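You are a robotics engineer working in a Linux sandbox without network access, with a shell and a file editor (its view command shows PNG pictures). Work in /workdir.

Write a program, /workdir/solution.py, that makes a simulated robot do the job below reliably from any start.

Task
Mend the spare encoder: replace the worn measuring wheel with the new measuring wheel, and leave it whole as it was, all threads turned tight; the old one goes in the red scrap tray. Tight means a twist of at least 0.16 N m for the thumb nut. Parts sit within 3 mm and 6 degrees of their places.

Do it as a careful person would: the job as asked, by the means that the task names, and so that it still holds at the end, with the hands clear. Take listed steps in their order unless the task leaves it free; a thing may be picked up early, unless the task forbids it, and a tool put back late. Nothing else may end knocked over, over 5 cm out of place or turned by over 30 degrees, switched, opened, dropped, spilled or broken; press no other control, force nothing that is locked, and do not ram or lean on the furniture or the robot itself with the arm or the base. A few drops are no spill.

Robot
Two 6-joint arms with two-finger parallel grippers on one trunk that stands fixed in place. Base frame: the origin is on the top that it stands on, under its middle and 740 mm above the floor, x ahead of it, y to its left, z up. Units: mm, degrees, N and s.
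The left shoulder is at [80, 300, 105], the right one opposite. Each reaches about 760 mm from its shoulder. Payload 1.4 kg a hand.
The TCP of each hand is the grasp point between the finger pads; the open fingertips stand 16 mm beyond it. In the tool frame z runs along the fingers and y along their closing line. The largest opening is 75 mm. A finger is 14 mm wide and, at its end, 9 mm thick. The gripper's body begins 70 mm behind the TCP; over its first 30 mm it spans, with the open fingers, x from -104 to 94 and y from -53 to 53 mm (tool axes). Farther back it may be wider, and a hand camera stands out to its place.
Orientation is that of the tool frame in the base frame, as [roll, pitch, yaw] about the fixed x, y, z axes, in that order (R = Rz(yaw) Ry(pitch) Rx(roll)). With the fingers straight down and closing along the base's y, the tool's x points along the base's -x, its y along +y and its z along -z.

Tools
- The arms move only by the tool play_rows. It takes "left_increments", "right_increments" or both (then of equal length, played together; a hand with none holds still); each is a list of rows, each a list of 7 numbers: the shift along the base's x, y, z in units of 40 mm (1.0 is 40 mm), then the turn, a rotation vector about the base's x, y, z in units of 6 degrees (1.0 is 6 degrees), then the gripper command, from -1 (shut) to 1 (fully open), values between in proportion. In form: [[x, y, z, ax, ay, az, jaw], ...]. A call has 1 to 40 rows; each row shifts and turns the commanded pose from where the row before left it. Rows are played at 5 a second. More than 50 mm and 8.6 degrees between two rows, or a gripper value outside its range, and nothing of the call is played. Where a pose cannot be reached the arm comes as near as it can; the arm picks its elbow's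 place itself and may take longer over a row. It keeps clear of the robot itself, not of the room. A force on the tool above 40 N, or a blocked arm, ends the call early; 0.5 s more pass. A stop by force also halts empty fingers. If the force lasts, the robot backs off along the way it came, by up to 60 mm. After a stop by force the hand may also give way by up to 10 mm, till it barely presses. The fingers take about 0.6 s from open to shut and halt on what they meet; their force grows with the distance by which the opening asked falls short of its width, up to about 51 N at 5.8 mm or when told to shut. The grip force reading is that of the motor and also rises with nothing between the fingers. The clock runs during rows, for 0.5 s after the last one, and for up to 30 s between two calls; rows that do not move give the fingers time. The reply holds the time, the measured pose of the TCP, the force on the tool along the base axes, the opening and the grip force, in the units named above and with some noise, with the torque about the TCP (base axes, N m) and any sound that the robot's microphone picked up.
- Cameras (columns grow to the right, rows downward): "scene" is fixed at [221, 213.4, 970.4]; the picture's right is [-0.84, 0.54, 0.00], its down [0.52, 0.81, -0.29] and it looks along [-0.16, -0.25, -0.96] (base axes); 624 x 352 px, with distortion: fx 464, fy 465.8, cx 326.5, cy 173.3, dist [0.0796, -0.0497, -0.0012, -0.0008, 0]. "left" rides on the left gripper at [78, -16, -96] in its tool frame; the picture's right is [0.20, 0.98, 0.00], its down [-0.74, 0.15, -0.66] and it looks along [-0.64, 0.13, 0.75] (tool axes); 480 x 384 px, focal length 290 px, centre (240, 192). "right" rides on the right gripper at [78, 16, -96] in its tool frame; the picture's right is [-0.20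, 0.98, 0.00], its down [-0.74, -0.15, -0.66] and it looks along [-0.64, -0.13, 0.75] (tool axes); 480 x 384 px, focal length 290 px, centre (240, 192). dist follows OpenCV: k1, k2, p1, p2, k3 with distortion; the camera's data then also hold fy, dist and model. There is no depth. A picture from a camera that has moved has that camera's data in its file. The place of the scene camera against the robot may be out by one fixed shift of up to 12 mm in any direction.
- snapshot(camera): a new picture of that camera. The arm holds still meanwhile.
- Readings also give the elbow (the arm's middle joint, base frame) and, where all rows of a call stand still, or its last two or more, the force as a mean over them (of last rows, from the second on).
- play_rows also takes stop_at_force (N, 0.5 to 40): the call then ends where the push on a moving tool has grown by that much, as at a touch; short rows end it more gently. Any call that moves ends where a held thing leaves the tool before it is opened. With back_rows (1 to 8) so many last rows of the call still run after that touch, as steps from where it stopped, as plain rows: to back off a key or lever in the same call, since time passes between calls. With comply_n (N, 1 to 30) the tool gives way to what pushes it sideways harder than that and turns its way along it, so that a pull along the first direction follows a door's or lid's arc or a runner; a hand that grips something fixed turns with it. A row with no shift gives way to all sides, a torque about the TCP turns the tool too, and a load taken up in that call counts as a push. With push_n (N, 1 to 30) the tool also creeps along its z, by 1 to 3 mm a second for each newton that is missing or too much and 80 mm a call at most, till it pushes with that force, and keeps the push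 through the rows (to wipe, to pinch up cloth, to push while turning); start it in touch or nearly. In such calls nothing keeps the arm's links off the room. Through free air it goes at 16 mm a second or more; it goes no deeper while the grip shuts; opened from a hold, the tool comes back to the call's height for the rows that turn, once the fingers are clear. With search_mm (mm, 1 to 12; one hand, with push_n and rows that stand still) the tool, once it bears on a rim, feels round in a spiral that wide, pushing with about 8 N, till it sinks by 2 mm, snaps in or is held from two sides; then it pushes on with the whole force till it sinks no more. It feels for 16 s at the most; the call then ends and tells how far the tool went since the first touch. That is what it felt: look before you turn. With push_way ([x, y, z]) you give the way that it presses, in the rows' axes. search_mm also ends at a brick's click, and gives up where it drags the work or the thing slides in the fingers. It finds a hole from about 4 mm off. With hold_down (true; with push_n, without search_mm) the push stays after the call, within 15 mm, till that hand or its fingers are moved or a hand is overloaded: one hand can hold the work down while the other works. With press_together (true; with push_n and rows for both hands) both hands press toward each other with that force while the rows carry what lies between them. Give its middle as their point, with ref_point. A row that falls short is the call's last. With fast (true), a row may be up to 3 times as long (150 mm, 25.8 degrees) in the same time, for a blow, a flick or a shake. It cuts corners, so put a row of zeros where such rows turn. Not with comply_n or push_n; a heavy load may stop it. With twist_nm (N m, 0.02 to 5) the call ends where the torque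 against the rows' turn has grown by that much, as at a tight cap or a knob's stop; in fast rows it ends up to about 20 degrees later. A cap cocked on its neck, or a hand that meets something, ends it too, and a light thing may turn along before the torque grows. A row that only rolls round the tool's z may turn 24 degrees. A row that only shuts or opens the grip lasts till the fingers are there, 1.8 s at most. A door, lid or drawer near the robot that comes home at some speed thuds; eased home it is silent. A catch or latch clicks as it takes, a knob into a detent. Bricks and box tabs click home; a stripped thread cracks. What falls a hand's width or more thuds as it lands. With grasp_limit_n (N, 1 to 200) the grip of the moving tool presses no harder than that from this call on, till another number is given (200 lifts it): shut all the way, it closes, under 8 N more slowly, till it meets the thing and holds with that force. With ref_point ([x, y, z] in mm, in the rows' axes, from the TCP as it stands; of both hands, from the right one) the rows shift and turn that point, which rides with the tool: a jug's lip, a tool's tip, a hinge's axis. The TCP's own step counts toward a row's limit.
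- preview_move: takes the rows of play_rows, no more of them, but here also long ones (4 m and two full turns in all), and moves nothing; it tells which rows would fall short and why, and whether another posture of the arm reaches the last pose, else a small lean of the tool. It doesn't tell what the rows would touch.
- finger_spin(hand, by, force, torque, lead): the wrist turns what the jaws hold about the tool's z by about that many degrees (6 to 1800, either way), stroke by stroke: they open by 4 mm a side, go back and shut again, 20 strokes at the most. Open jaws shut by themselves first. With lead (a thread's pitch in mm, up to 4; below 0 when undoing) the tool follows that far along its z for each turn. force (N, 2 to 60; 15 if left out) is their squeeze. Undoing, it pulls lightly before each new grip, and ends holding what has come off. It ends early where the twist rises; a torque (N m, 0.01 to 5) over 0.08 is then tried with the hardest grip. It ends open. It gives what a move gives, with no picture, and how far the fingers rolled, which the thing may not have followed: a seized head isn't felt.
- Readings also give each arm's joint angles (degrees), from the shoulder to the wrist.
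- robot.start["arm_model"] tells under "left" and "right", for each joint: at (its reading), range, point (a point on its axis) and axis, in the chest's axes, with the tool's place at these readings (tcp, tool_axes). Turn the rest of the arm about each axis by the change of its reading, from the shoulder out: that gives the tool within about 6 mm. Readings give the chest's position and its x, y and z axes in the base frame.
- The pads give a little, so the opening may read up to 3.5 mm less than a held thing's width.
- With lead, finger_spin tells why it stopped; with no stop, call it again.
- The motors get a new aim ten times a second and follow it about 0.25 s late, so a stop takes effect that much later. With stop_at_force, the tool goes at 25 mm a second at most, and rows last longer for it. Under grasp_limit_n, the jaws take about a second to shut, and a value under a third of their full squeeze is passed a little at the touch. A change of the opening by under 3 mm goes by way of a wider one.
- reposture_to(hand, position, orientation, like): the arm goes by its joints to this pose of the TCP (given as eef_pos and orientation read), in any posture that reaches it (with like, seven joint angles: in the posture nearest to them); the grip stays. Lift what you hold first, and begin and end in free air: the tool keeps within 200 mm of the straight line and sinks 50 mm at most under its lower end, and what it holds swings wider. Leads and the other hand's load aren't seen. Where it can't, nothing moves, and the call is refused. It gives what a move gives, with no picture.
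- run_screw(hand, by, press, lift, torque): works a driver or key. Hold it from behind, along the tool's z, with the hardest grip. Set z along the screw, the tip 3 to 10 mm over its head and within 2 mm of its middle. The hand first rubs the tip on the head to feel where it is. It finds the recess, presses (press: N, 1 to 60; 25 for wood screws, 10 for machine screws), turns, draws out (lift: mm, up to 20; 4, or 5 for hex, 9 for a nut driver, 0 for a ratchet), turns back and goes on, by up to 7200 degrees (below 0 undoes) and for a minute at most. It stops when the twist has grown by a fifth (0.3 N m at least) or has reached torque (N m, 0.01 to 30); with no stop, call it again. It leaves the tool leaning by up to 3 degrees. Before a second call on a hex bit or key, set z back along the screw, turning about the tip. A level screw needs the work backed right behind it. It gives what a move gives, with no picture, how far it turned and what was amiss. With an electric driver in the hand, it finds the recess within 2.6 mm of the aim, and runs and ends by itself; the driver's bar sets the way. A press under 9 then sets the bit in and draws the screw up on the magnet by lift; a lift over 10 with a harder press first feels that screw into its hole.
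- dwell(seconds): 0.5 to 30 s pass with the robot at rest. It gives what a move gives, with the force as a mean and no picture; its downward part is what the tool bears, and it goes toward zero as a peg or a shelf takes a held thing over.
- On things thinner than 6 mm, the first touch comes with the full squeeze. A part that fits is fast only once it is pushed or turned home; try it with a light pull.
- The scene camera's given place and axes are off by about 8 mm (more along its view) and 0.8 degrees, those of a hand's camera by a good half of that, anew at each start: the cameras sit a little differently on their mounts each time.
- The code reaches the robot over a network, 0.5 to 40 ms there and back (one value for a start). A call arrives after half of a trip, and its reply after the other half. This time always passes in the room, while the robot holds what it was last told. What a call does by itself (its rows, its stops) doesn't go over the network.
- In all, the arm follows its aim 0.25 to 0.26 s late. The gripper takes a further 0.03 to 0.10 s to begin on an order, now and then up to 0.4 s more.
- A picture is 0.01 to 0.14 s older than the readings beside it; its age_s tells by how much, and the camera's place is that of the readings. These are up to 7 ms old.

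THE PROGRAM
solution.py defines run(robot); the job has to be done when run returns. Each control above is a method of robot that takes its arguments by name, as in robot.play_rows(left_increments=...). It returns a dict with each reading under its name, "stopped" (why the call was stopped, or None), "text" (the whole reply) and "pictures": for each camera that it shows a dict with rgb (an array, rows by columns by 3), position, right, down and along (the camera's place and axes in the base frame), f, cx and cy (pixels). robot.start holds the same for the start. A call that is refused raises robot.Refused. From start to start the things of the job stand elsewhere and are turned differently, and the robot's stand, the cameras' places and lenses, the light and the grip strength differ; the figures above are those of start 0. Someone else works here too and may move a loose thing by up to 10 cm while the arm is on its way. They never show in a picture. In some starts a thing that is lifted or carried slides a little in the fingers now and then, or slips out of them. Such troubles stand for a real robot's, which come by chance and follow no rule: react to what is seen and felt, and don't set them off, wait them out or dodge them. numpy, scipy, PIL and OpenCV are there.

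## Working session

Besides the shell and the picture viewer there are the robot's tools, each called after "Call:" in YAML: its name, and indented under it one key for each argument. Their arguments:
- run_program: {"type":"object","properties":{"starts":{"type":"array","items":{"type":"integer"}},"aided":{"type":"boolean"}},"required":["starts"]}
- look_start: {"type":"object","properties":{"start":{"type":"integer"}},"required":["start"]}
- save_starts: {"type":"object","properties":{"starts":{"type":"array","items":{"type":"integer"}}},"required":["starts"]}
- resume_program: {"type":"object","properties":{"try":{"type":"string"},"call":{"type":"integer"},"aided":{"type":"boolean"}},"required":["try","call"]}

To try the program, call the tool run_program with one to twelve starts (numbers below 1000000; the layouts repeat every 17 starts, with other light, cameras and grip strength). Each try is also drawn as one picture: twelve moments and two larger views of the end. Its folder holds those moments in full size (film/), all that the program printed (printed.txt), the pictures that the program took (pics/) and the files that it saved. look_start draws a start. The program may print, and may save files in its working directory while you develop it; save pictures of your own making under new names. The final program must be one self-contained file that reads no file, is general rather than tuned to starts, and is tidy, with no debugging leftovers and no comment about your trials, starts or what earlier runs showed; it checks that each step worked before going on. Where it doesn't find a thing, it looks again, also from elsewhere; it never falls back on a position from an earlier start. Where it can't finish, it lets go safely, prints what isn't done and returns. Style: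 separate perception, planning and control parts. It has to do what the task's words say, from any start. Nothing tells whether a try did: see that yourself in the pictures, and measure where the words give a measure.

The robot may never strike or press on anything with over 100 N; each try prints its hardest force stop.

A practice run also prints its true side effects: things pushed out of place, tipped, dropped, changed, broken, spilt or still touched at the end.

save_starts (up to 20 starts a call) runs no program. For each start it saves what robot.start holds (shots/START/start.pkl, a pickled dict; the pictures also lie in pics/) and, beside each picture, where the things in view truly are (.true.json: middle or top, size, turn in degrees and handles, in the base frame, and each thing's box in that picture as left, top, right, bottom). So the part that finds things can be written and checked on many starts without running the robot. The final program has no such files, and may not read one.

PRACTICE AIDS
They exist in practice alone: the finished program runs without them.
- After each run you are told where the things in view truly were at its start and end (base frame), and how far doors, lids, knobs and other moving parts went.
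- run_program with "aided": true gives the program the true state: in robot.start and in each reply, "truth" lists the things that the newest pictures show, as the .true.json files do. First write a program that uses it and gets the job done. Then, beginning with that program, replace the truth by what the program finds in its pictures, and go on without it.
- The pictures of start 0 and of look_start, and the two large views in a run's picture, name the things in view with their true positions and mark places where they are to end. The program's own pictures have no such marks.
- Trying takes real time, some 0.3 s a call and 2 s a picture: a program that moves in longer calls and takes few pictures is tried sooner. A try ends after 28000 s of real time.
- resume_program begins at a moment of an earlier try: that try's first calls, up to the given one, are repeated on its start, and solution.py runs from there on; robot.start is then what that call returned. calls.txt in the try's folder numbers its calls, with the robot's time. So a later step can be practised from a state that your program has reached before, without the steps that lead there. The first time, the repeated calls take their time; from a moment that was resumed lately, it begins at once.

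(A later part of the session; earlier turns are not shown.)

```bash
cd /workdir && cat src/c_models.py
```

```text
# =====================================================================================
# Perception: the shapes of the fingers, the encoder and its parts
# =====================================================================================

@dataclass(frozen=True)
class Part:
    """A turned part.  Its frame lies in the middle of its underside."""
    name: str
    colour: str
    solids: tuple           # upright cylinders: radius, foot, top
    rings: tuple            # circles that show sharply from above: radius, height, side, channel, sign
    outline: tuple          # cylinders whose outlines show from any side: radius, foot, top, channel, sign
    hollows: tuple          # dark circles on its ends: radius, height, channel
    tilts: tuple            # at which it can rest on a flat top
    seat: float             # height of its underside on the encoder
    grip_height: float      # of the pads' middle above its underside
    grip_width: float
    grip_lean: float = 0.0  # leaning fingers let the arm reach higher
    hex_bore: bool = False
    either_way_up: bool = False

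    @property
    def radius(self):
        return max(solid[0] for solid in self.solids)

    @property
    def height(self):
        return self.solids[-1][2]

    def middle(self, place):
        return carry(place, (0, 0, self.height / 2))

    def lowest(self, place):
        return min(carry(place, cylinder_points(*solid))[:, 2].min() for solid in self.solids)

    def set_on(self, place, attitude):
        """The pose, turned like this one, in which the part rests on a place."""
        attitude = nudged(attitude, place - self.middle(attitude))
        return raised(attitude, place[2] - self.lowest(attitude))


@dataclass(frozen=True)
class Tray:
    name: str = "scrap tray"
    colour: str = "red"
    radius: float = 62.0
    height: float = 28.0
    floor: float = 4.0


TRAY = Tray()
NEW_WHEEL = Part("new wheel", "steel", solids=((31.5, 0.0, 12.0), (12.0, 12.0, 24.0)),
                 rings=((26.4, 11.9, "all", "light", 1), (30.4, 9.6, "near", "light", -1), (31.4, 4.8, "near", "light", 1)),
                 outline=((29.8, 0.2, 11.8, "light", 0), (11.8, 13.2, 23.7, "light", 0)),
                 hollows=((26.4, 11.9, "light"), (6.3, 24.0, "light"), (6.3, 0.0, "light")), tilts=(0, 90, 180),
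                 seat=66.0, grip_height=20.0, grip_width=24.0, grip_lean=8.0, hex_bore=True)
WORN_WHEEL = replace(NEW_WHEEL, name="worn wheel", colour="dull", rings=NEW_WHEEL.rings[:1], either_way_up=True)
WASHER = Part("washer", "brass", solids=((15.0, 0.0, 10.0),),
              rings=((14.55, 9.2, "far", "gold", -1), (14.55, 0.7, "near", "gold", -1)),
              outline=((14.1, 0.3, 9.7, "gold", -1),), hollows=((4.3, 0.0, "light"), (4.3, 10.0, "light")),
              tilts=(0, 90), seat=90.0, grip_height=7.3, grip_width=29.0, either_way_up=True)
NUT = Part("thumb nut", "black", solids=((10.0, 0.0, 8.0), (16.5, 8.0, 21.0)),
           rings=((15.5, 20.9, "far", "light", 1), (15.9, 8.1, "near", "light", 1)),
           outline=((8.8, 0.2, 6.0, "shade", 1), (15.7, 8.3, 20.8, "shade", 1)), hollows=((4.0, 0.0, "shade"),),
           tilts=(0, 39, 90, 180), seat=100.0, grip_height=12.0, grip_width=33.5)
BORE_APOTHEM = 6.0

PLATE_HALF, PLATE_TOP = (47.6, 59.6), 10.0
PLATE_SCREWS = [(38.1 * i, 50.1 * k) for i in (-1, 1) for k in (-1, 1)]
ENCODER_SOLIDS = ((37.0, 10.0, 22.0), (29.0, 22.0, 57.0), (10.0, 57.0, 66.0), (7.0, 66.0, 89.0), (4.0, 89.0, 110.0))
SHAFT_TOP, STUD_TOP = 89.0, 110.0
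THREAD_START, PITCH = 107.0, 1.25      # where the nut's underside stands once it has taken the thread

# A finger's outline as its camera sees it, in tool axes, y counted outwards from its pad.
FINGER_OUTLINE = np.array([[-57.3, 2.7, -44.7], [-7.6, -0.37, 12.06], [5.2, 0.22, 15.83],
                           [6.7, 2.58, 15.14], [6.75, 7.46, -12.42], [6.9, 20.3, -43.4]])
FINGER_REACH, PAD_MIDDLE = 16.0, 10.0


def designed_mount(side):
    """The hand camera's pose in the tool frame, as designed."""
    k = 1 if side == "left" else -1
    return pose_from_axes((78.25, -16.2 * k, -96.0), (0.2032 * k, 0.9791, 0.001),
                          (-0.7385, 0.153 * k, -0.6566), (-0.643, 0.1335 * k, 0.7543))


def finger_outlines(opening):
    return [FINGER_OUTLINE * [1, side, 1] + [0, side * opening / 2, 0] for side in (-1, 1)]


def finger_model(opening):
    edges = []
    for side, corners in zip((-1, 1), finger_outlines(opening)):
        outwards = [(0, -side, 0), (0, -side, 0), (0, 0, 1), (0, side, 0), (0, side, 0)]
        edges += [line_edge(corners[k], corners[k + 1], outwards[k], count, "light", 1, 0.3 if k == 2 else 0.15)
                  for k, count in enumerate((14, 5, 3, 7, 10))]
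    return lambda eye: edges


def bore_edges():
    corners = direction(np.arange(-30.0, 331, 60)) * BORE_APOTHEM / np.cos(np.pi / 6) + [0, 0, NEW_WHEEL.height]
    return [line_edge(corners[k], corners[k + 1], direction(60.0 * k), 5, "light", 1, 0.2) for k in range(6)]


def unhidden(edges, eye, solids):
    return [edge.only(~behind_cylinders(edge.points, eye, solids)) for edge in edges]


def encoder_solids(stack):
    """The cylinders of the encoder and of the (part, height) pairs on its spindle."""
    return [*ENCODER_SOLIDS, *((radius, foot + height, top + height)
                               for part, height in stack for radius, foot, top in part.solids)]


def part_model(part, others=()):
    return lambda eye: unhidden([ring_edge(eye, *ring) for ring in part.rings], eye, [*part.solids, *others])


def outline_model(part):
    """A part as it shows from any side."""
    def model(eye):
        edges = [edge for cylinder in part.outline for edge in outline_edges(eye, *cylinder)]
        edges += [ring_edge(eye, radius, height, "all", channel, 1, int(1.5 * radius) + 10)
                  for radius, height, channel in part.hollows
                  if (eye[2] - height) * (1 if height else -1) > 0.25 * length(eye)]
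        return unhidden(edges, eye, part.solids)
    return model


def encoder_model(stack):
    """The encoder with these (part, height) pairs on its spindle."""
    def model(eye):
        edges = [ring_edge(eye, 36.8, 21.9, "far", "blue", 1), ring_edge(eye, 36.5, 10.5, "near", "blue", 1)]
        for axis, sign in ((0, 1), (0, -1), (1, 1), (1, -1)):
            outward, along = np.eye(3)[axis] * sign, np.eye(3)[1 - axis] * PLATE_HALF[1 - axis]
            middle = outward * PLATE_HALF[axis] + [0, 0, 2.9 if eye[axis] * sign > PLATE_HALF[axis] else 8.4]
            edges.append(line_edge(middle - along, middle + along, outward, 24, "blue", -1, 0.05))
        edges += [ring_edge(eye, 4.75, 12.6, "all", "blue", 1, 8, screw) for screw in PLATE_SCREWS]
        if stack:
            wheel, height = stack[0]
            edges += [ring_edge(eye, radius, level + height, *kind) for radius, level, *kind in wheel.rings[:2]]
        else:
            edges.append(ring_edge(eye, 10.2, 65.5, "near", "light", -1, 32))
        return unhidden(edges, eye, encoder_solids(stack))
    return model


def cover_fingers(picture, mount, opening):
    for corners in finger_outlines(opening):
        root = corners[[0, 5]] + [0, 0, -25]
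        picture.cover(carry(inverse(mount), corners[:5]))
        picture.cover(carry(inverse(mount), np.vstack([corners[[0, 4, 5]], root])))
    picture.covered[int(0.83 * picture.size[1]):] = True


def cover_solids(picture, camera, place, solids):
    for solid in solids:
        picture.cover(carry(inverse(camera) @ place, cylinder_points(*solid)))


def find_mount(picture, side, opening):
    """The hand camera's true pose in the tool frame, from where it sees the open fingers."""
    camera, model = designed_mount(side), finger_model(opening)
    picture.covered[int(0.83 * picture.size[1]):] = True
    fits = []
    for depth in (-10, 0, 10):
        start = swing_onto_edges(picture, camera, model, pose(camera[:3, 2] * depth), 24)
        fits.append(fit_model(picture, camera, model, start, (5, 3, 5, 0.35, 0.35, 0.35), (12, 8, 5, 3, 2, 1.5),
                              np.eye(4), place_of(camera)))
    best = best_of(fits)
    return Fit(inverse(best.pose) @ camera, best.share, best.support)


def best_of(fits):
    return max(fits, key=lambda fit: fit.support)


def find_encoder(picture, camera, expected, stack):
    """Fit the encoder near where it is expected or, failing that, in a ring of places round there."""
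    model = encoder_model(stack)

    def near(place, span):
        def fit(start, reaches):
            return fit_model(picture, camera, model, start, (12, 12, 12, 3, 3, 4), reaches, place, place_of(camera))

        coarse = best_of(fit(start, (14, 10, 6, 4, 2.5, 1.5, 1.5))
                         for start in (place, swing_onto_edges(picture, camera, model, place, span)))
        # The wheel's rings are easily taken for one another, which tilts the fit.
        starts = [place] + [nudged(coarse.pose, turn=tilt * camera[:3, 0]) for tilt in (-2, 2)]
        return best_of([coarse] + [fit(start, (3, 2, 1.5, 1.5)) for start in starts])

    fit = near(expected, 60)
    if fit.share > 0.8:
        return fit
    return best_of([fit] + [near(nudged(expected, 27 * direction(angle)), 30) for angle in np.arange(0.0, 360, 45)])


def find_part(picture, camera, part, expected, doubt, span):
    """Fit a part's rings, starting within span pixels of where it is expected."""
    model = part_model(part)
    starts = [expected, swing_onto_edges(picture, camera, model, expected, span, 1.5)]
    return best_of(fit_model(picture, camera, model, start, (*doubt, 0.01), (6, 4, 3, 2, 1.5), expected)
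                   for start in starts)


def find_lying(views, part, place):
    """Pose of a part that lies any way up near a place, or None; the (picture, camera) views are taken in turn."""
    model = outline_model(part)

    def fitted(picture, camera, start, span, turn_doubt):
        eye, middle = place_of(camera), part.middle(start)
        sight = part.middle(swing_onto_edges(picture, camera, model, start, span, 2.0)) - eye
        seen_at = eye + sight * (middle[2] - eye[2]) / sight[2]
        start = nudged(start, seen_at - middle)
        found = fit_model(picture, camera, model, start, (12, 12, 9, *[turn_doubt] * 3), (8, 5, 3, 2), start, seen_at).pose
        return (agreement(picture, camera, model, found, 1.2, 0.3) - 0.3).sum(), found

    def oddness(found):
        """Parts mostly lie on the flat, in one of their resting attitudes."""
        unsteady = min(abs(tilt_of(found) - tilt) for tilt in part.tilts)
        return np.interp(unsteady, (6, 14), (0, 4)) + np.interp(part.lowest(found) - place[2], (-20, -8, 6, 30), (8, 0, 0, 4))

    turns = [(0, 0, 0), (0, 180, 0)] + [tilt * direction(angle) for tilt in (35, 65, 90, 120, 150)
                                        for angle in np.arange(0.0, 360, 30 if tilt == 90 else 45)]
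    guesses = [(0.0, part.set_on(place, pose(turn=turn))) for turn in turns]
    for count, view in enumerate(views):
        fits = [(score, *fitted(*view, found, *((24, 4) if count else (44, 15)))) for score, found in guesses]
        guesses = sorted(((before + score - oddness(found), found) for before, score, found in fits),
                         key=lambda guess: -guess[0])[:12]
        print("lying", part.name, [(round(s), round(tilt_of(f)), round(bearing(f[:3, 2]))) for s, f in guesses[:7]], part.middle(guesses[0][1]))  # DEBUG
        if guesses[0][0] < 7 * (count + 1):
            return None
    return guesses[0][1]


def find_held(picture, mount, part, hold):
    """A part's pose in the tool frame; it may have slid or swung between the pads."""
    def fit(swing, span):
        expected = nudged(hold, turn=(0, swing, 0), pivot=(0, 0, PAD_MIDDLE))
        model = part_model(part)
        return best_of(fit_model(picture, mount, model, start, (3, 0.7, 2, 1.5, 5, 0.01), (6, 4, 3, 2, 1.5), expected,
                                 (0, 0, PAD_MIDDLE))
                       for start in (expected, swing_onto_edges(picture, mount, model, expected, span, 1.5)))

    steady = fit(0, 16)
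    return steady if steady.share > 0.8 else best_of([steady] + [fit(swing, 24) for swing in (-40, -26, -13, 13, 26, 40)])


def find_on_spindle(picture, camera, encoder, part):
    """The height at which a part sits on the encoder's spindle, or None."""
    heights = np.arange(part.seat, STUD_TOP + 1, 3.0)
    fit = best_of(fit_model(picture, camera, part_model(part, [(4.0, 0.0, STUD_TOP - height)]), raised(encoder, height),
                            (0.5, 0.5, 3, 0.5, 0.5, 0.01), (4, 2.5, 1.5)) for height in heights)
    print("spindle", part.name, difference(raised(encoder, part.seat), fit.pose), round(fit.share, 2), fit.support)  # DEBUG
    return max(fit.pose[2, 3], part.seat) if fit.share > 0.55 else None


def find_bore(picture, camera, place):
    """A wheel's pose turned so that its x points at a flat of the bore, and how clearly that shows."""
    def model(eye):
        return bore_edges()

    def contrast(fit):
        return agreement(picture, camera, model, fit.pose, 0.4, 0.5).sum()

    fits = [fit_model(picture, camera, model, place @ pose(turn=(0, 0, angle)), (0.7, 0.7, 0.7, 0.01, 0.01, 15),
                      (3, 2, 1.5, 1.2)) for angle in (-20, 0, 20)]
    best = max(fits, key=contrast)
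    return nudged(place, turn=(0, 0, difference(place, best.pose)[5])), contrast(best)
```

```bash
cd /workdir && cat src/d_table.py src/e_planning.py
```

```text
# =====================================================================================
# Perception: searching the table top by colour, with any camera
# =====================================================================================

class TopView:
    """A picture redrawn as a map of a level plane, its colours taken relative to the table's."""
    CELL = 2.0
    GRID = np.stack(np.meshgrid(np.arange(-130, 430, CELL), np.arange(-420, 420, CELL), indexing="ij"), -1)

    def __init__(self, picture, camera, height):
        points = carry(inverse(camera), np.dstack([self.GRID, np.full(self.GRID.shape[:2], height)]))
        pixels = picture.project(points).astype(np.float32)
        steep = np.linalg.norm(self.GRID - camera[:2, 3], axis=-1) < 1.7 * (camera[2, 3] - height)
        self.known = picture.shows(pixels) & (points[..., 2] > 0) & steep
        rgb = cv2.remap(picture.rgb, pixels[..., 0], pixels[..., 1], cv2.INTER_LINEAR) + 8
        middle = self.known & (np.abs(self.GRID - (170, 0)) < (200, 330)).all(-1)
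        samples = rgb[middle] if middle.any() else rgb.reshape(-1, 3)
        table = np.median(samples[samples.sum(1) >= np.median(samples.sum(1))], 0)
        red, green, blue = np.log(rgb / table).transpose(2, 0, 1)
        self.light, self.redness, self.blueness, self.goldness = np.exp(green), red - green, blue - red, green - blue

    def likeness(self, colour):
        """For each cell, from 0 to 1, how well it has this colour."""
        def between(values, low, high):
            return np.clip((values - low) / (high - low), 0, 1)

        plain = between(self.redness, 0.4, 0.2) * between(self.blueness, 0.45, 0.3) * between(self.goldness, 0.6, 0.3)
        lit = between(self.light, 0.3, 0.45)
        return {"red": between(self.redness, 0.4, 0.7),
                "blue": between(self.blueness, 0.25, 0.45) * between(self.redness, -0.08, -0.2),
                "brass": between(self.goldness, 0.25, 0.55) * between(self.redness, 0.7, 0.45),
                "black": between(self.light, 0.6, 0.4) * plain,
                "steel": between(self.blueness, 0.03, 0.11) * plain * lit,
                "dull": between(self.light, 0.9, 0.7) * plain * between(self.light, 0.15, 0.3)}[colour]

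    def room(self):
        """For each cell, how far the table round it is seen to be bare."""
        bare = self.known & (self.light > 0.6) & (np.abs(self.blueness) < 0.08) & (np.abs(self.redness) < 0.1)
        bare = cv2.medianBlur(np.pad(bare.astype(np.uint8), 3), 5)
        return cv2.distanceTransform(bare, cv2.DIST_L2, 5)[3:-3, 3:-3] * self.CELL

    def _mean(self, values, window):
        """Mean over the known cells of a window round each cell, and the share of it that is known."""
        window = window.astype(np.float32) / window.sum()
        total, known = (cv2.filter2D((layer * self.known).astype(np.float32), -1, window,
                                     borderType=cv2.BORDER_CONSTANT) for layer in (values, 1.0))
        return total / np.maximum(known, 0.05), known

    def _offsets(self, reach):
        cells = np.arange(-int(reach / self.CELL), int(reach / self.CELL) + 1) * self.CELL
        return np.stack(np.meshgrid(cells, cells, indexing="ij"), -1)

    def _patch_score(self, likeness, patch, border):
        inside, seen = self._mean(likeness, patch)
        return (inside - 1.5 * self._mean(likeness, border)[0]) * np.clip(seen / 0.6, 0, 1)

    def _peak(self, score, radius):
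        peak = self.GRID[np.unravel_index(score.argmax(), score.shape)]
        top = (score > 0.95 * score.max()) & (np.linalg.norm(self.GRID - peak, axis=-1) < radius)
        return np.r_[self.GRID[top].mean(0), 0.0]

    def spot(self, colour, radius, allowed):
        """The allowed place that looks most like a round patch of this colour, or None."""
        spread = np.linalg.norm(self._offsets(1.5 * radius + 8), axis=-1)
        border = (spread > 1.25 * radius + 2) & (spread < 1.5 * radius + 8)
        score = self._patch_score(self.likeness(colour), spread < 0.9 * radius, border) * allowed(self.GRID)
        return self._peak(score, radius) if score.max() > 0.35 else None

    def plate(self):
        """Pose of the encoder's blue plate, or None."""
        offsets, blue, scores = self._offsets(100), self.likeness("blue"), {}
        for angle in range(-90, 90, 2):
            beyond = (np.abs(offsets @ pose(turn=(0, 0, angle))[:2, :2]) - PLATE_HALF).max(-1)
            patch = (beyond < 0) & (np.linalg.norm(offsets, axis=-1) > 45)
            scores[angle] = self._patch_score(blue, patch, (beyond > 0) & (beyond < 12))
        angle = max(scores, key=lambda angle: scores[angle].max())
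        return pose(self._peak(scores[angle], 10), (0, 0, angle)) if scores[angle].max() > 0.35 else None


# =====================================================================================
# Planning: grips, routes and places to lay things down
# =====================================================================================

LOW_TRAVEL = 45.0           # least height of the fingertips or the load on the way
AMPLE_GAP = 20.0
PACES = ((1, 1), (0.4, 1), (2.5, 1), (1, 0.3), (1, 3), (0.4, 3), (2.5, 0.3))    # of swing and roll: early under 1

# Balls (x, y, z, radius) that fill one half of the gripper, its camera and the wrist.
GRIPPER_BALLS = [(-12, 30, -20, 18), (-30, 28, -50, 25), (-80, 28, -90, 25), (-25, 28, -90, 25),
                 (-45, 0, -150, 35), (-45, 0, -240, 60), (78, 12, -96, 22)]


def opening_for(part):
    return min(part.grip_width + 16, 75.0)


def stance_for(part, lean):
    """The tool's pose, at heading 0, for holding a part whose underside is at the origin."""
    return tool_pose((0, 0, part.grip_height), 0, lean) @ pose((0, 0, -PAD_MIDDLE))


def stance_with(hold):
    """The tool's pose, at heading 0, that keeps a held part upright at the origin."""
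    return pose(turn=(0, 0, -heading_of(inverse(hold)))) @ inverse(hold)


def tool_at(place, heading, stance):
    return pose(place, (0, 0, heading)) @ stance


def square_heading(heading, flat):
    """The nearest heading at which the pads lie parallel to a hexagon with a flat facing this way."""
    return heading + wrapped(flat - 90 - heading, 60)


def clearance(tool, opening, obstacles):
    """The least gap between the hand and upright cylinders (x, y, radius, top)."""
    half = np.array([(0, opening / 2 + 5, 8, 8), *GRIPPER_BALLS])
    balls = np.vstack([half, half * [1, -1, 1, 1]])
    centres = carry(tool, balls[:, :3])[:, None]
    beside = np.linalg.norm(centres[..., :2] - obstacles[:, :2], axis=-1) - obstacles[:, 2]
    above = centres[..., 2] - obstacles[:, 3]
    gaps = np.where((beside > 0) & (above > 0), np.hypot(beside, above), np.maximum(beside, above))
    return float((gaps - balls[:, 3:]).min())


class Layout:
    """What is known about where things are, in the frame in which the encoder was first seen."""

    def __init__(self, feet):
        self.feet, self.origin = feet, np.zeros(3)      # the arms' feet in the base frame, and that frame's place
        self.encoder, self.room = None, None
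        self.places = {}
        self.ruled_out = []                             # places where a thing was sought in vain

    def settle_on(self, encoder, room):
        self.encoder, self.room = encoder, room
        self.places = {part: self.on_axis(part.seat) for part in (WORN_WHEEL, WASHER, NUT)}

    def foot(self, side):
        return self.feet[side] + self.origin

    def on_axis(self, height):
        return place_of(self.encoder) + [0, 0, height]

    def from_axis(self, places):
        return np.linalg.norm(np.asarray(places)[..., :2] - self.encoder[:2, 3], axis=-1)

    @property
    def shaft_flat(self):
        return bearing(self.encoder[:3, 1])

    def on_spindle(self, part):
        return part in self.places and self.from_axis(self.places[part]) < 6

    def seated(self, part):
        return self.on_spindle(part) and self.places[part][2] < part.seat + 3

    def in_tray(self, part):
        return length((self.places[part] - self.places[TRAY])[:2]) < TRAY.radius - part.radius + 5

    @property
    def stack(self):
        """The parts on the spindle with their heights, the lowest first."""
        return sorted(((part, place[2]) for part, place in self.places.items() if self.on_spindle(part)),
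                      key=lambda pair: pair[1])

    def off_robot(self, places):
        """Whether these places are clear of the trunk and of the arms' base plates."""
        clear = np.linalg.norm(places - self.origin[:2], axis=-1) > 55
        for side in self.feet:
            across, along = np.moveaxis(np.abs(places - self.foot(side)[:2]), -1, 0)
            clear &= np.hypot(across, np.maximum(along - 65, 0)) > 36
        return clear

    def obstacles(self, part, place):
        """Upright cylinders (x, y, radius, top) to keep off when holding a part at this place."""
        rows = [(*self.origin[:2], 40, 1000), (*self.encoder[:2, 3], PLATE_HALF[1], PLATE_TOP)]
        rows += [(*self.encoder[:2, 3], radius, top) for radius, _, top in encoder_solids(self.stack)]
        rows += [(*carry(self.encoder, (*screw, 0))[:2], 10, PLATE_TOP + 3) for screw in PLATE_SCREWS]
        for side in self.feet:
            x, y, _ = self.foot(side)
            rows += [(x, y, 60, 160), (x, y - 65 * np.sign(y), 45, 70)]
        rows += [(*spot[:2], thing.radius, spot[2] + thing.height) for thing, spot in self.places.items()
                 if thing is not part and length((spot - place)[:2]) > thing.radius]
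        return np.array(rows)

    def approaches(self, side, part, place, stances, flat=None):
        """Tool poses for holding a part at this place, the roomiest and most natural first.

        The first stance is preferred.  A wheel sits most firmly with the pads parallel to a flat of its bore.
        """
        natural, obstacles = bearing(place - self.foot(side)), self.obstacles(part, place)
        headings = np.arange(-120, 121, 15) + (natural if flat is None else square_heading(natural, flat))
        ranked = []
        for rank, stance in enumerate(stances):
            for heading in headings[np.abs(headings - natural) < 110]:
                tool = tool_at(place, heading, stance)
                askew = 0 if flat is None else abs(square_heading(heading, flat) - heading)
                gap = min(clearance(tool, opening_for(part), obstacles), AMPLE_GAP)
                ranked.append((gap - 0.05 * abs(heading - natural) - 0.3 * askew - 7 * min(rank, 1), tool))
        return [tool for _, tool in sorted(ranked, key=lambda entry: -entry[0])]

    def safe_height(self, place, hang):
        """Height at which a TCP with something hanging this far below it passes over a place."""
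        if self.encoder is None:
            return hang + NUT.seat + NUT.height + 12
        top = max(top for _, _, top in encoder_solids(self.stack))
        return hang + float(np.interp(self.from_axis(place), (75, 145), (top + 12, LOW_TRAVEL)))

    def routes(self, side, start, target, hang):
        """Ways up from the start, round the arm's foot and down to the target, the most direct first."""
        def polar(tool):
            out, heading = place_of(tool) - foot, heading_of(tool)
            lean = difference(pose(), inverse(tool_pose((0, 0, 0), heading)) @ tool)[3:]
            return np.r_[length(out[:2]), bearing(out), wrapped(heading - bearing(out)), lean]

        foot = self.foot(side)
        first, last = polar(start), polar(target)
        count = min(30, 2 + int(max(length(place_of(target) - place_of(start)) / 25, abs(last[2] - first[2]) / 15)))
        lean_paces = (4 if start[2, 3] > target[2, 3] else 0.25, 0)     # low down the wrist is freest
        for lean_pace, (swing_pace, roll_pace) in product(lean_paces, PACES):
            poses = []
            for share in np.linspace(0, 1, count):
                paces = np.array([1, swing_pace, roll_pace, *[lean_pace] * 3])
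                radius, swing, roll, *lean = first + (last - first) * share ** paces
                place = foot + radius * direction(swing)
                place[2] = max(np.interp(share, (0, 1), (start[2, 3], target[2, 3])), self.safe_height(place, hang))
                poses.append(tool_pose(place, swing + roll) @ pose(turn=lean))
            yield poses + [target]

    def parking_place(self, *sides):
        """A bare place out in front of the robot, not far from the encoder, that these arms reach."""
        cells = TopView.GRID
        reaches = np.array([np.linalg.norm(cells - self.foot(side)[:2], axis=-1) for side in sides])
        room = np.min([self.room] + [np.linalg.norm(cells - spot[:2], axis=-1) - 1.4 * thing.radius
                                     for thing, spot in self.places.items()], axis=0)
        usable = (reaches.min(0) > 210) & (reaches.max(0) < 450) & (self.from_axis(cells) > 135) & (room > 35)
        usable &= cells[..., 0] > self.origin[0] + 170
        if not usable.any():
            raise Trouble("there is no room to lay a part down")
        merit = np.where(usable, 3 * np.minimum(room, 65) - self.from_axis(cells) - 0.3 * reaches.max(0), -np.inf)
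        return np.r_[cells[np.unravel_index(merit.argmax(), merit.shape)], 0.0]
```

```bash
cd /workdir && cat src/f_control.py
```

```text
# =====================================================================================
# Control: one hand, moved in the true frame
# =====================================================================================

FULL_OPENING, SHUT = 75.0, 0.0
ROW_SHIFT, ROW_TURN, MOST_ROWS = 40.0, 6.0, 40
MOST_LEAD = np.array([10, 10, 20, 4, 4, 4])
TOUCH_LEAD = 6.0            # the arm presses with about 1 N for each mm by which the command leads
BACKLASH = 10.0             # lead that friction may swallow where the way reverses


def between(start, end, shift_step, turn_step):
    """Evenly spaced poses after start, up to end."""
    change = difference(start, end)
    count = max(1, int(np.ceil(max(length(change[:3]) / shift_step, length(change[3:]) / turn_step))))
    return [nudged(start, change[:3] * k / count, change[3:] * k / count) for k in range(1, count + 1)]


class Hand:
    """An arm with its gripper and camera."""

    def __init__(self, robot, side):
        self.robot, self.side, self.reply = robot, side, robot.start
        self.foot = np.array(robot.start["arm_model"][side]["point"][0], float) * [1, 1, 0]
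        self.rest = self.command = self.reading
        self.asked_opening = FULL_OPENING
        self.mount = designed_mount(side)
        self.error, self.error_bearing = np.zeros(6), 0.0       # how far the tool truly lies from its reading
        self.lag = None                                         # how far it trails the command on its way down
        self.droop = 8.0                                        # and on its way up
        self.load, self.hold = None, None                       # the part held, and its pose in the tool frame

    def read(self, name):
        return self.reply[f"{self.side}_{name}"]

    @property
    def reading(self):
        turn = Rotation.from_euler("xyz", self.read("orientation"), degrees=True).as_rotvec(degrees=True)
        return pose(self.read("eef_pos"), turn)

    @property
    def opening(self):
        return self.read("grip_width")

    @property
    def tool(self):
        return self._corrected(self.reading, 1)

    @property
    def height(self):
        return self.tool[2, 3]

    @property
    def camera(self):
        return self.tool @ self.mount

    @property
    def aim(self):
        """The commanded pose in the true frame."""
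        return self._corrected(self.command, 1)

    @property
    def carried(self):
        """The pose of the part held."""
        return self.tool @ self.hold

    @property
    def hang(self):
        """How far the fingertips or their load reach beyond the TCP."""
        return max(FINGER_REACH, self.hold[2, 3] if self.load else 0)

    def _corrected(self, tool, sign):
        """The error added or taken off; its tilt swings round with the arm."""
        read_place = place_of(tool) - (self.error[:3] if sign < 0 else 0)
        swing = pose(turn=(0, 0, bearing(read_place - self.foot) - self.error_bearing))
        return nudged(tool, sign * self.error[:3], sign * carry(swing, self.error[3:]))

    def learn(self, true_tool):
        self.error = difference(self.reading, true_tool)
        self.error_bearing = bearing(place_of(self.reading) - self.foot)

    def look(self, with_fingers=False):
        picture = Picture(self.robot.snapshot(camera=self.side)["pictures"][self.side])
        if not with_fingers:
            cover_fingers(picture, self.mount, self.opening)
        return picture

    def _rows(self, steps):
        rows, last = [], self.command
        for target, opening in steps:
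            command = self._corrected(target, -1)
            change = difference(last, command) / ([ROW_SHIFT] * 3 + [ROW_TURN] * 3)
            rows.append([*change.round(6).tolist(), float(np.clip(2 * opening / FULL_OPENING - 1, -1, 1))])
            last = command
        return {f"{self.side}_increments": rows}, last

    def play(self, steps, **options):
        """Play (true pose, opening) rows; returns why the call was cut short, or None."""
        for first in range(0, len(steps), MOST_ROWS):
            batch = steps[first:first + MOST_ROWS]
            rows, self.command = self._rows(batch)
            self.asked_opening = batch[-1][1]
            self.reply = self.robot.play_rows(**rows, **options)
            hitch = self.reply["stopped"] or ("out of reach" if "out of reach" in self.reply["text"] else None)
            if hitch:
                self.command = self.reading
            if self.load and self.opening < self.load.grip_width - 9:
                part, self.load = self.load, None
                raise Retry(f"the {part.name} slipped out of the fingers")
            if hitch:
                return hitch
        return None

    def _steps(self, targets, speed, opening=None):
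        steps, last = [], self.aim
        for target in targets:
            steps += between(last, target, speed / 5, 8.0)
            last = target
        return [(step, self.asked_opening if opening is None else opening) for step in steps]

    def reaches(self, *targets):
        """Whether the arm can pass through these poses."""
        rows, _ = self._rows([(target, self.asked_opening) for target in targets])
        return "short" not in self.robot.preview_move(**rows)["text"]

    def move(self, *targets, speed=120.0, **options):
        return self.play(self._steps(targets, speed), **options)

    def travel(self, route):
        self.lag = None
        return self.move(*route, speed=150)

    def grip(self, opening, **options):
        return self.play([(self.aim, opening)] * 2, **options)

    def grasp(self, part, place):
        """Shut on a part that has this pose."""
        self.grip(SHUT)
        if not -6 < self.opening - part.grip_width < 2.5:
            self.grip(opening_for(part))
            raise Retry(f"the fingers missed the {part.name}")
        self.load, self.hold = part, inverse(self.tool) @ place
        self.hold[1, 3] = 0.0

    def release(self):
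        self.relax()
        part, self.load = self.load, None
        self.grip(opening_for(part))

    def _steer(self, target, shift, gain):
        """Move the command by a shift and by a share of what the tool misses the target by."""
        lead = difference(target, self.aim) + gain * difference(self.tool, target)
        lead = np.clip(lead, -MOST_LEAD, MOST_LEAD)
        lead[2] = self.aim[2, 3] + shift - target[2, 3]
        return self.move(nudged(target, lead[:3], lead[3:]))

    def settle(self, target, within=0.8, degrees=0.8, tries=5):
        """Lead the command on until friction has let the tool come to the target."""
        for _ in range(tries):
            miss = difference(self.tool, target)
            if length(miss[:2]) < within and abs(miss[2]) < 2 * within and length(miss[3:]) < degrees:
                return
            self._steer(target, 0.8 * miss[2], 0.8)

    def lower(self, line, height, step=4.0, gain=0.7):
        """Go down to a height along the vertical through a pose; tells whether something stopped the tool."""
        moving = False
        if self.lag is None:
            self.lag = self.height - self.aim[2, 3] + BACKLASH
        while self.height > height + 0.5:
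            if self.surplus > TOUCH_LEAD:
                return True
            before, drop = self.height, min(step, self.height - height)
            drop = drop if moving else max(drop, 2.0)
            if self._steer(line, -drop, gain if self.surplus < 2 else 0):
                return True
            moving = before - self.height > 0.7 * drop
            if moving:
                self.lag = self.height - self.aim[2, 3]
        return False

    @property
    def surplus(self):
        """How much farther the command has gone down than the tool has followed it."""
        return self.height - self.aim[2, 3] - (self.lag or 0)

    def relax(self):
        """Take the command back so far that the tool bears on nothing."""
        if self.surplus > 0:
            self.move(raised(self.aim, self.surplus + 1))

    def ease_off(self):
        """Lift the tool just clear of what it bears on, since fingers that scrape the table jolt the arm."""
        if self.surplus > 1.5:
            clear = self.height + 1.2
            self.relax()
            for _ in range(8):
                if self.height > clear:
                    break
                self.move(raised(self.aim, 1.5))

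    def rise(self, height, speed=50.0):
        """Go straight up to at least this height; tells whether the tool got there."""
        self.lag = None
        while self.height < height and self.aim[2, 3] - self.height < 20:
            goal = max(height + self.droop, self.aim[2, 3] + height - self.height) + 1
            if self.move(raised(self.aim, goal - self.aim[2, 3]), speed=speed):
                break
        return self.height > height - 3

    def wiggle(self, shift, roll, tilt):
        """Circle, roll and rock the load while it bears on something, to let it find its way."""
        centre, pivot = self.aim, place_of(self.aim @ self.hold)
        poses = [nudged(centre, size * shift * direction(60.0 * k),
                        size * tilt * direction(-45.0 * k) + [0, 0, size * roll * np.sin(k * np.pi / 6)], pivot)
                 for k, size in enumerate(np.interp(np.arange(25), (0, 3, 20, 24), (0, 1, 1, 0)))]
        self.play([(step, self.asked_opening) for step in poses])

    def roll_till_it_sinks(self):
        """Turn a hexagonal bore that bears on its shaft until the two match."""
        start = self.height
        for _ in range(16):
            self.move(*self.turning(4))
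            if start - self.height > 2:
                return

    def turning(self, angle, rate=8.0):
        """Poses that turn the command about the upright axis of what is held, following the thread."""
        centre = place_of(self.aim) + (place_of(self.carried) - place_of(self.tool) if self.load else 0)
        count = int(np.ceil(abs(angle) / rate))
        return [nudged(self.aim, (0, 0, PITCH * turn / 360), (0, 0, turn), centre)
                for turn in np.linspace(0, angle, count + 1)[1:]]

    def regrip(self, target, lead, opening):
        """Open, roll back to the target and shut again; returns a better lead for the next time."""
        self.load = None
        self.play([(self.aim, opening)] + self._steps([nudged(target, lead[:3], lead[3:])], 120, opening))
        lead = np.clip(lead + 0.6 * difference(self.tool, target), -MOST_LEAD, MOST_LEAD)
        self.settle(target, 2.0, 2.5, tries=2)
        self.grip(SHUT)
        return lead

    def comes_up(self):
        """Pull lightly on what is held; tells whether it followed."""
        start, before = self.aim, self.height
        self.move(raised(start, 14), speed=25)
        print("rise", round(self.height - before, 1))  # DEBUG
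        if self.height - before > 4:
            return True
        self.move(start)
        return False

    def outlines(self):
        """Point sets whose hulls hold the gripper and the arm's links."""
        cube = np.array([[x, y, z] for x in (-1, 1) for y in (-1, 1) for z in (-1, 1)])
        elbow, wrist = np.array(self.read("elbow")), carry(self.tool, (-45, 0, -240))
        return [carry(self.tool, cube * (140, 75, 130) + (10, 0, -110)),
                np.vstack([self.foot + 45 * cube, elbow + 50 * cube]), np.vstack([elbow + 50 * cube, wrist + 50 * cube])]
```

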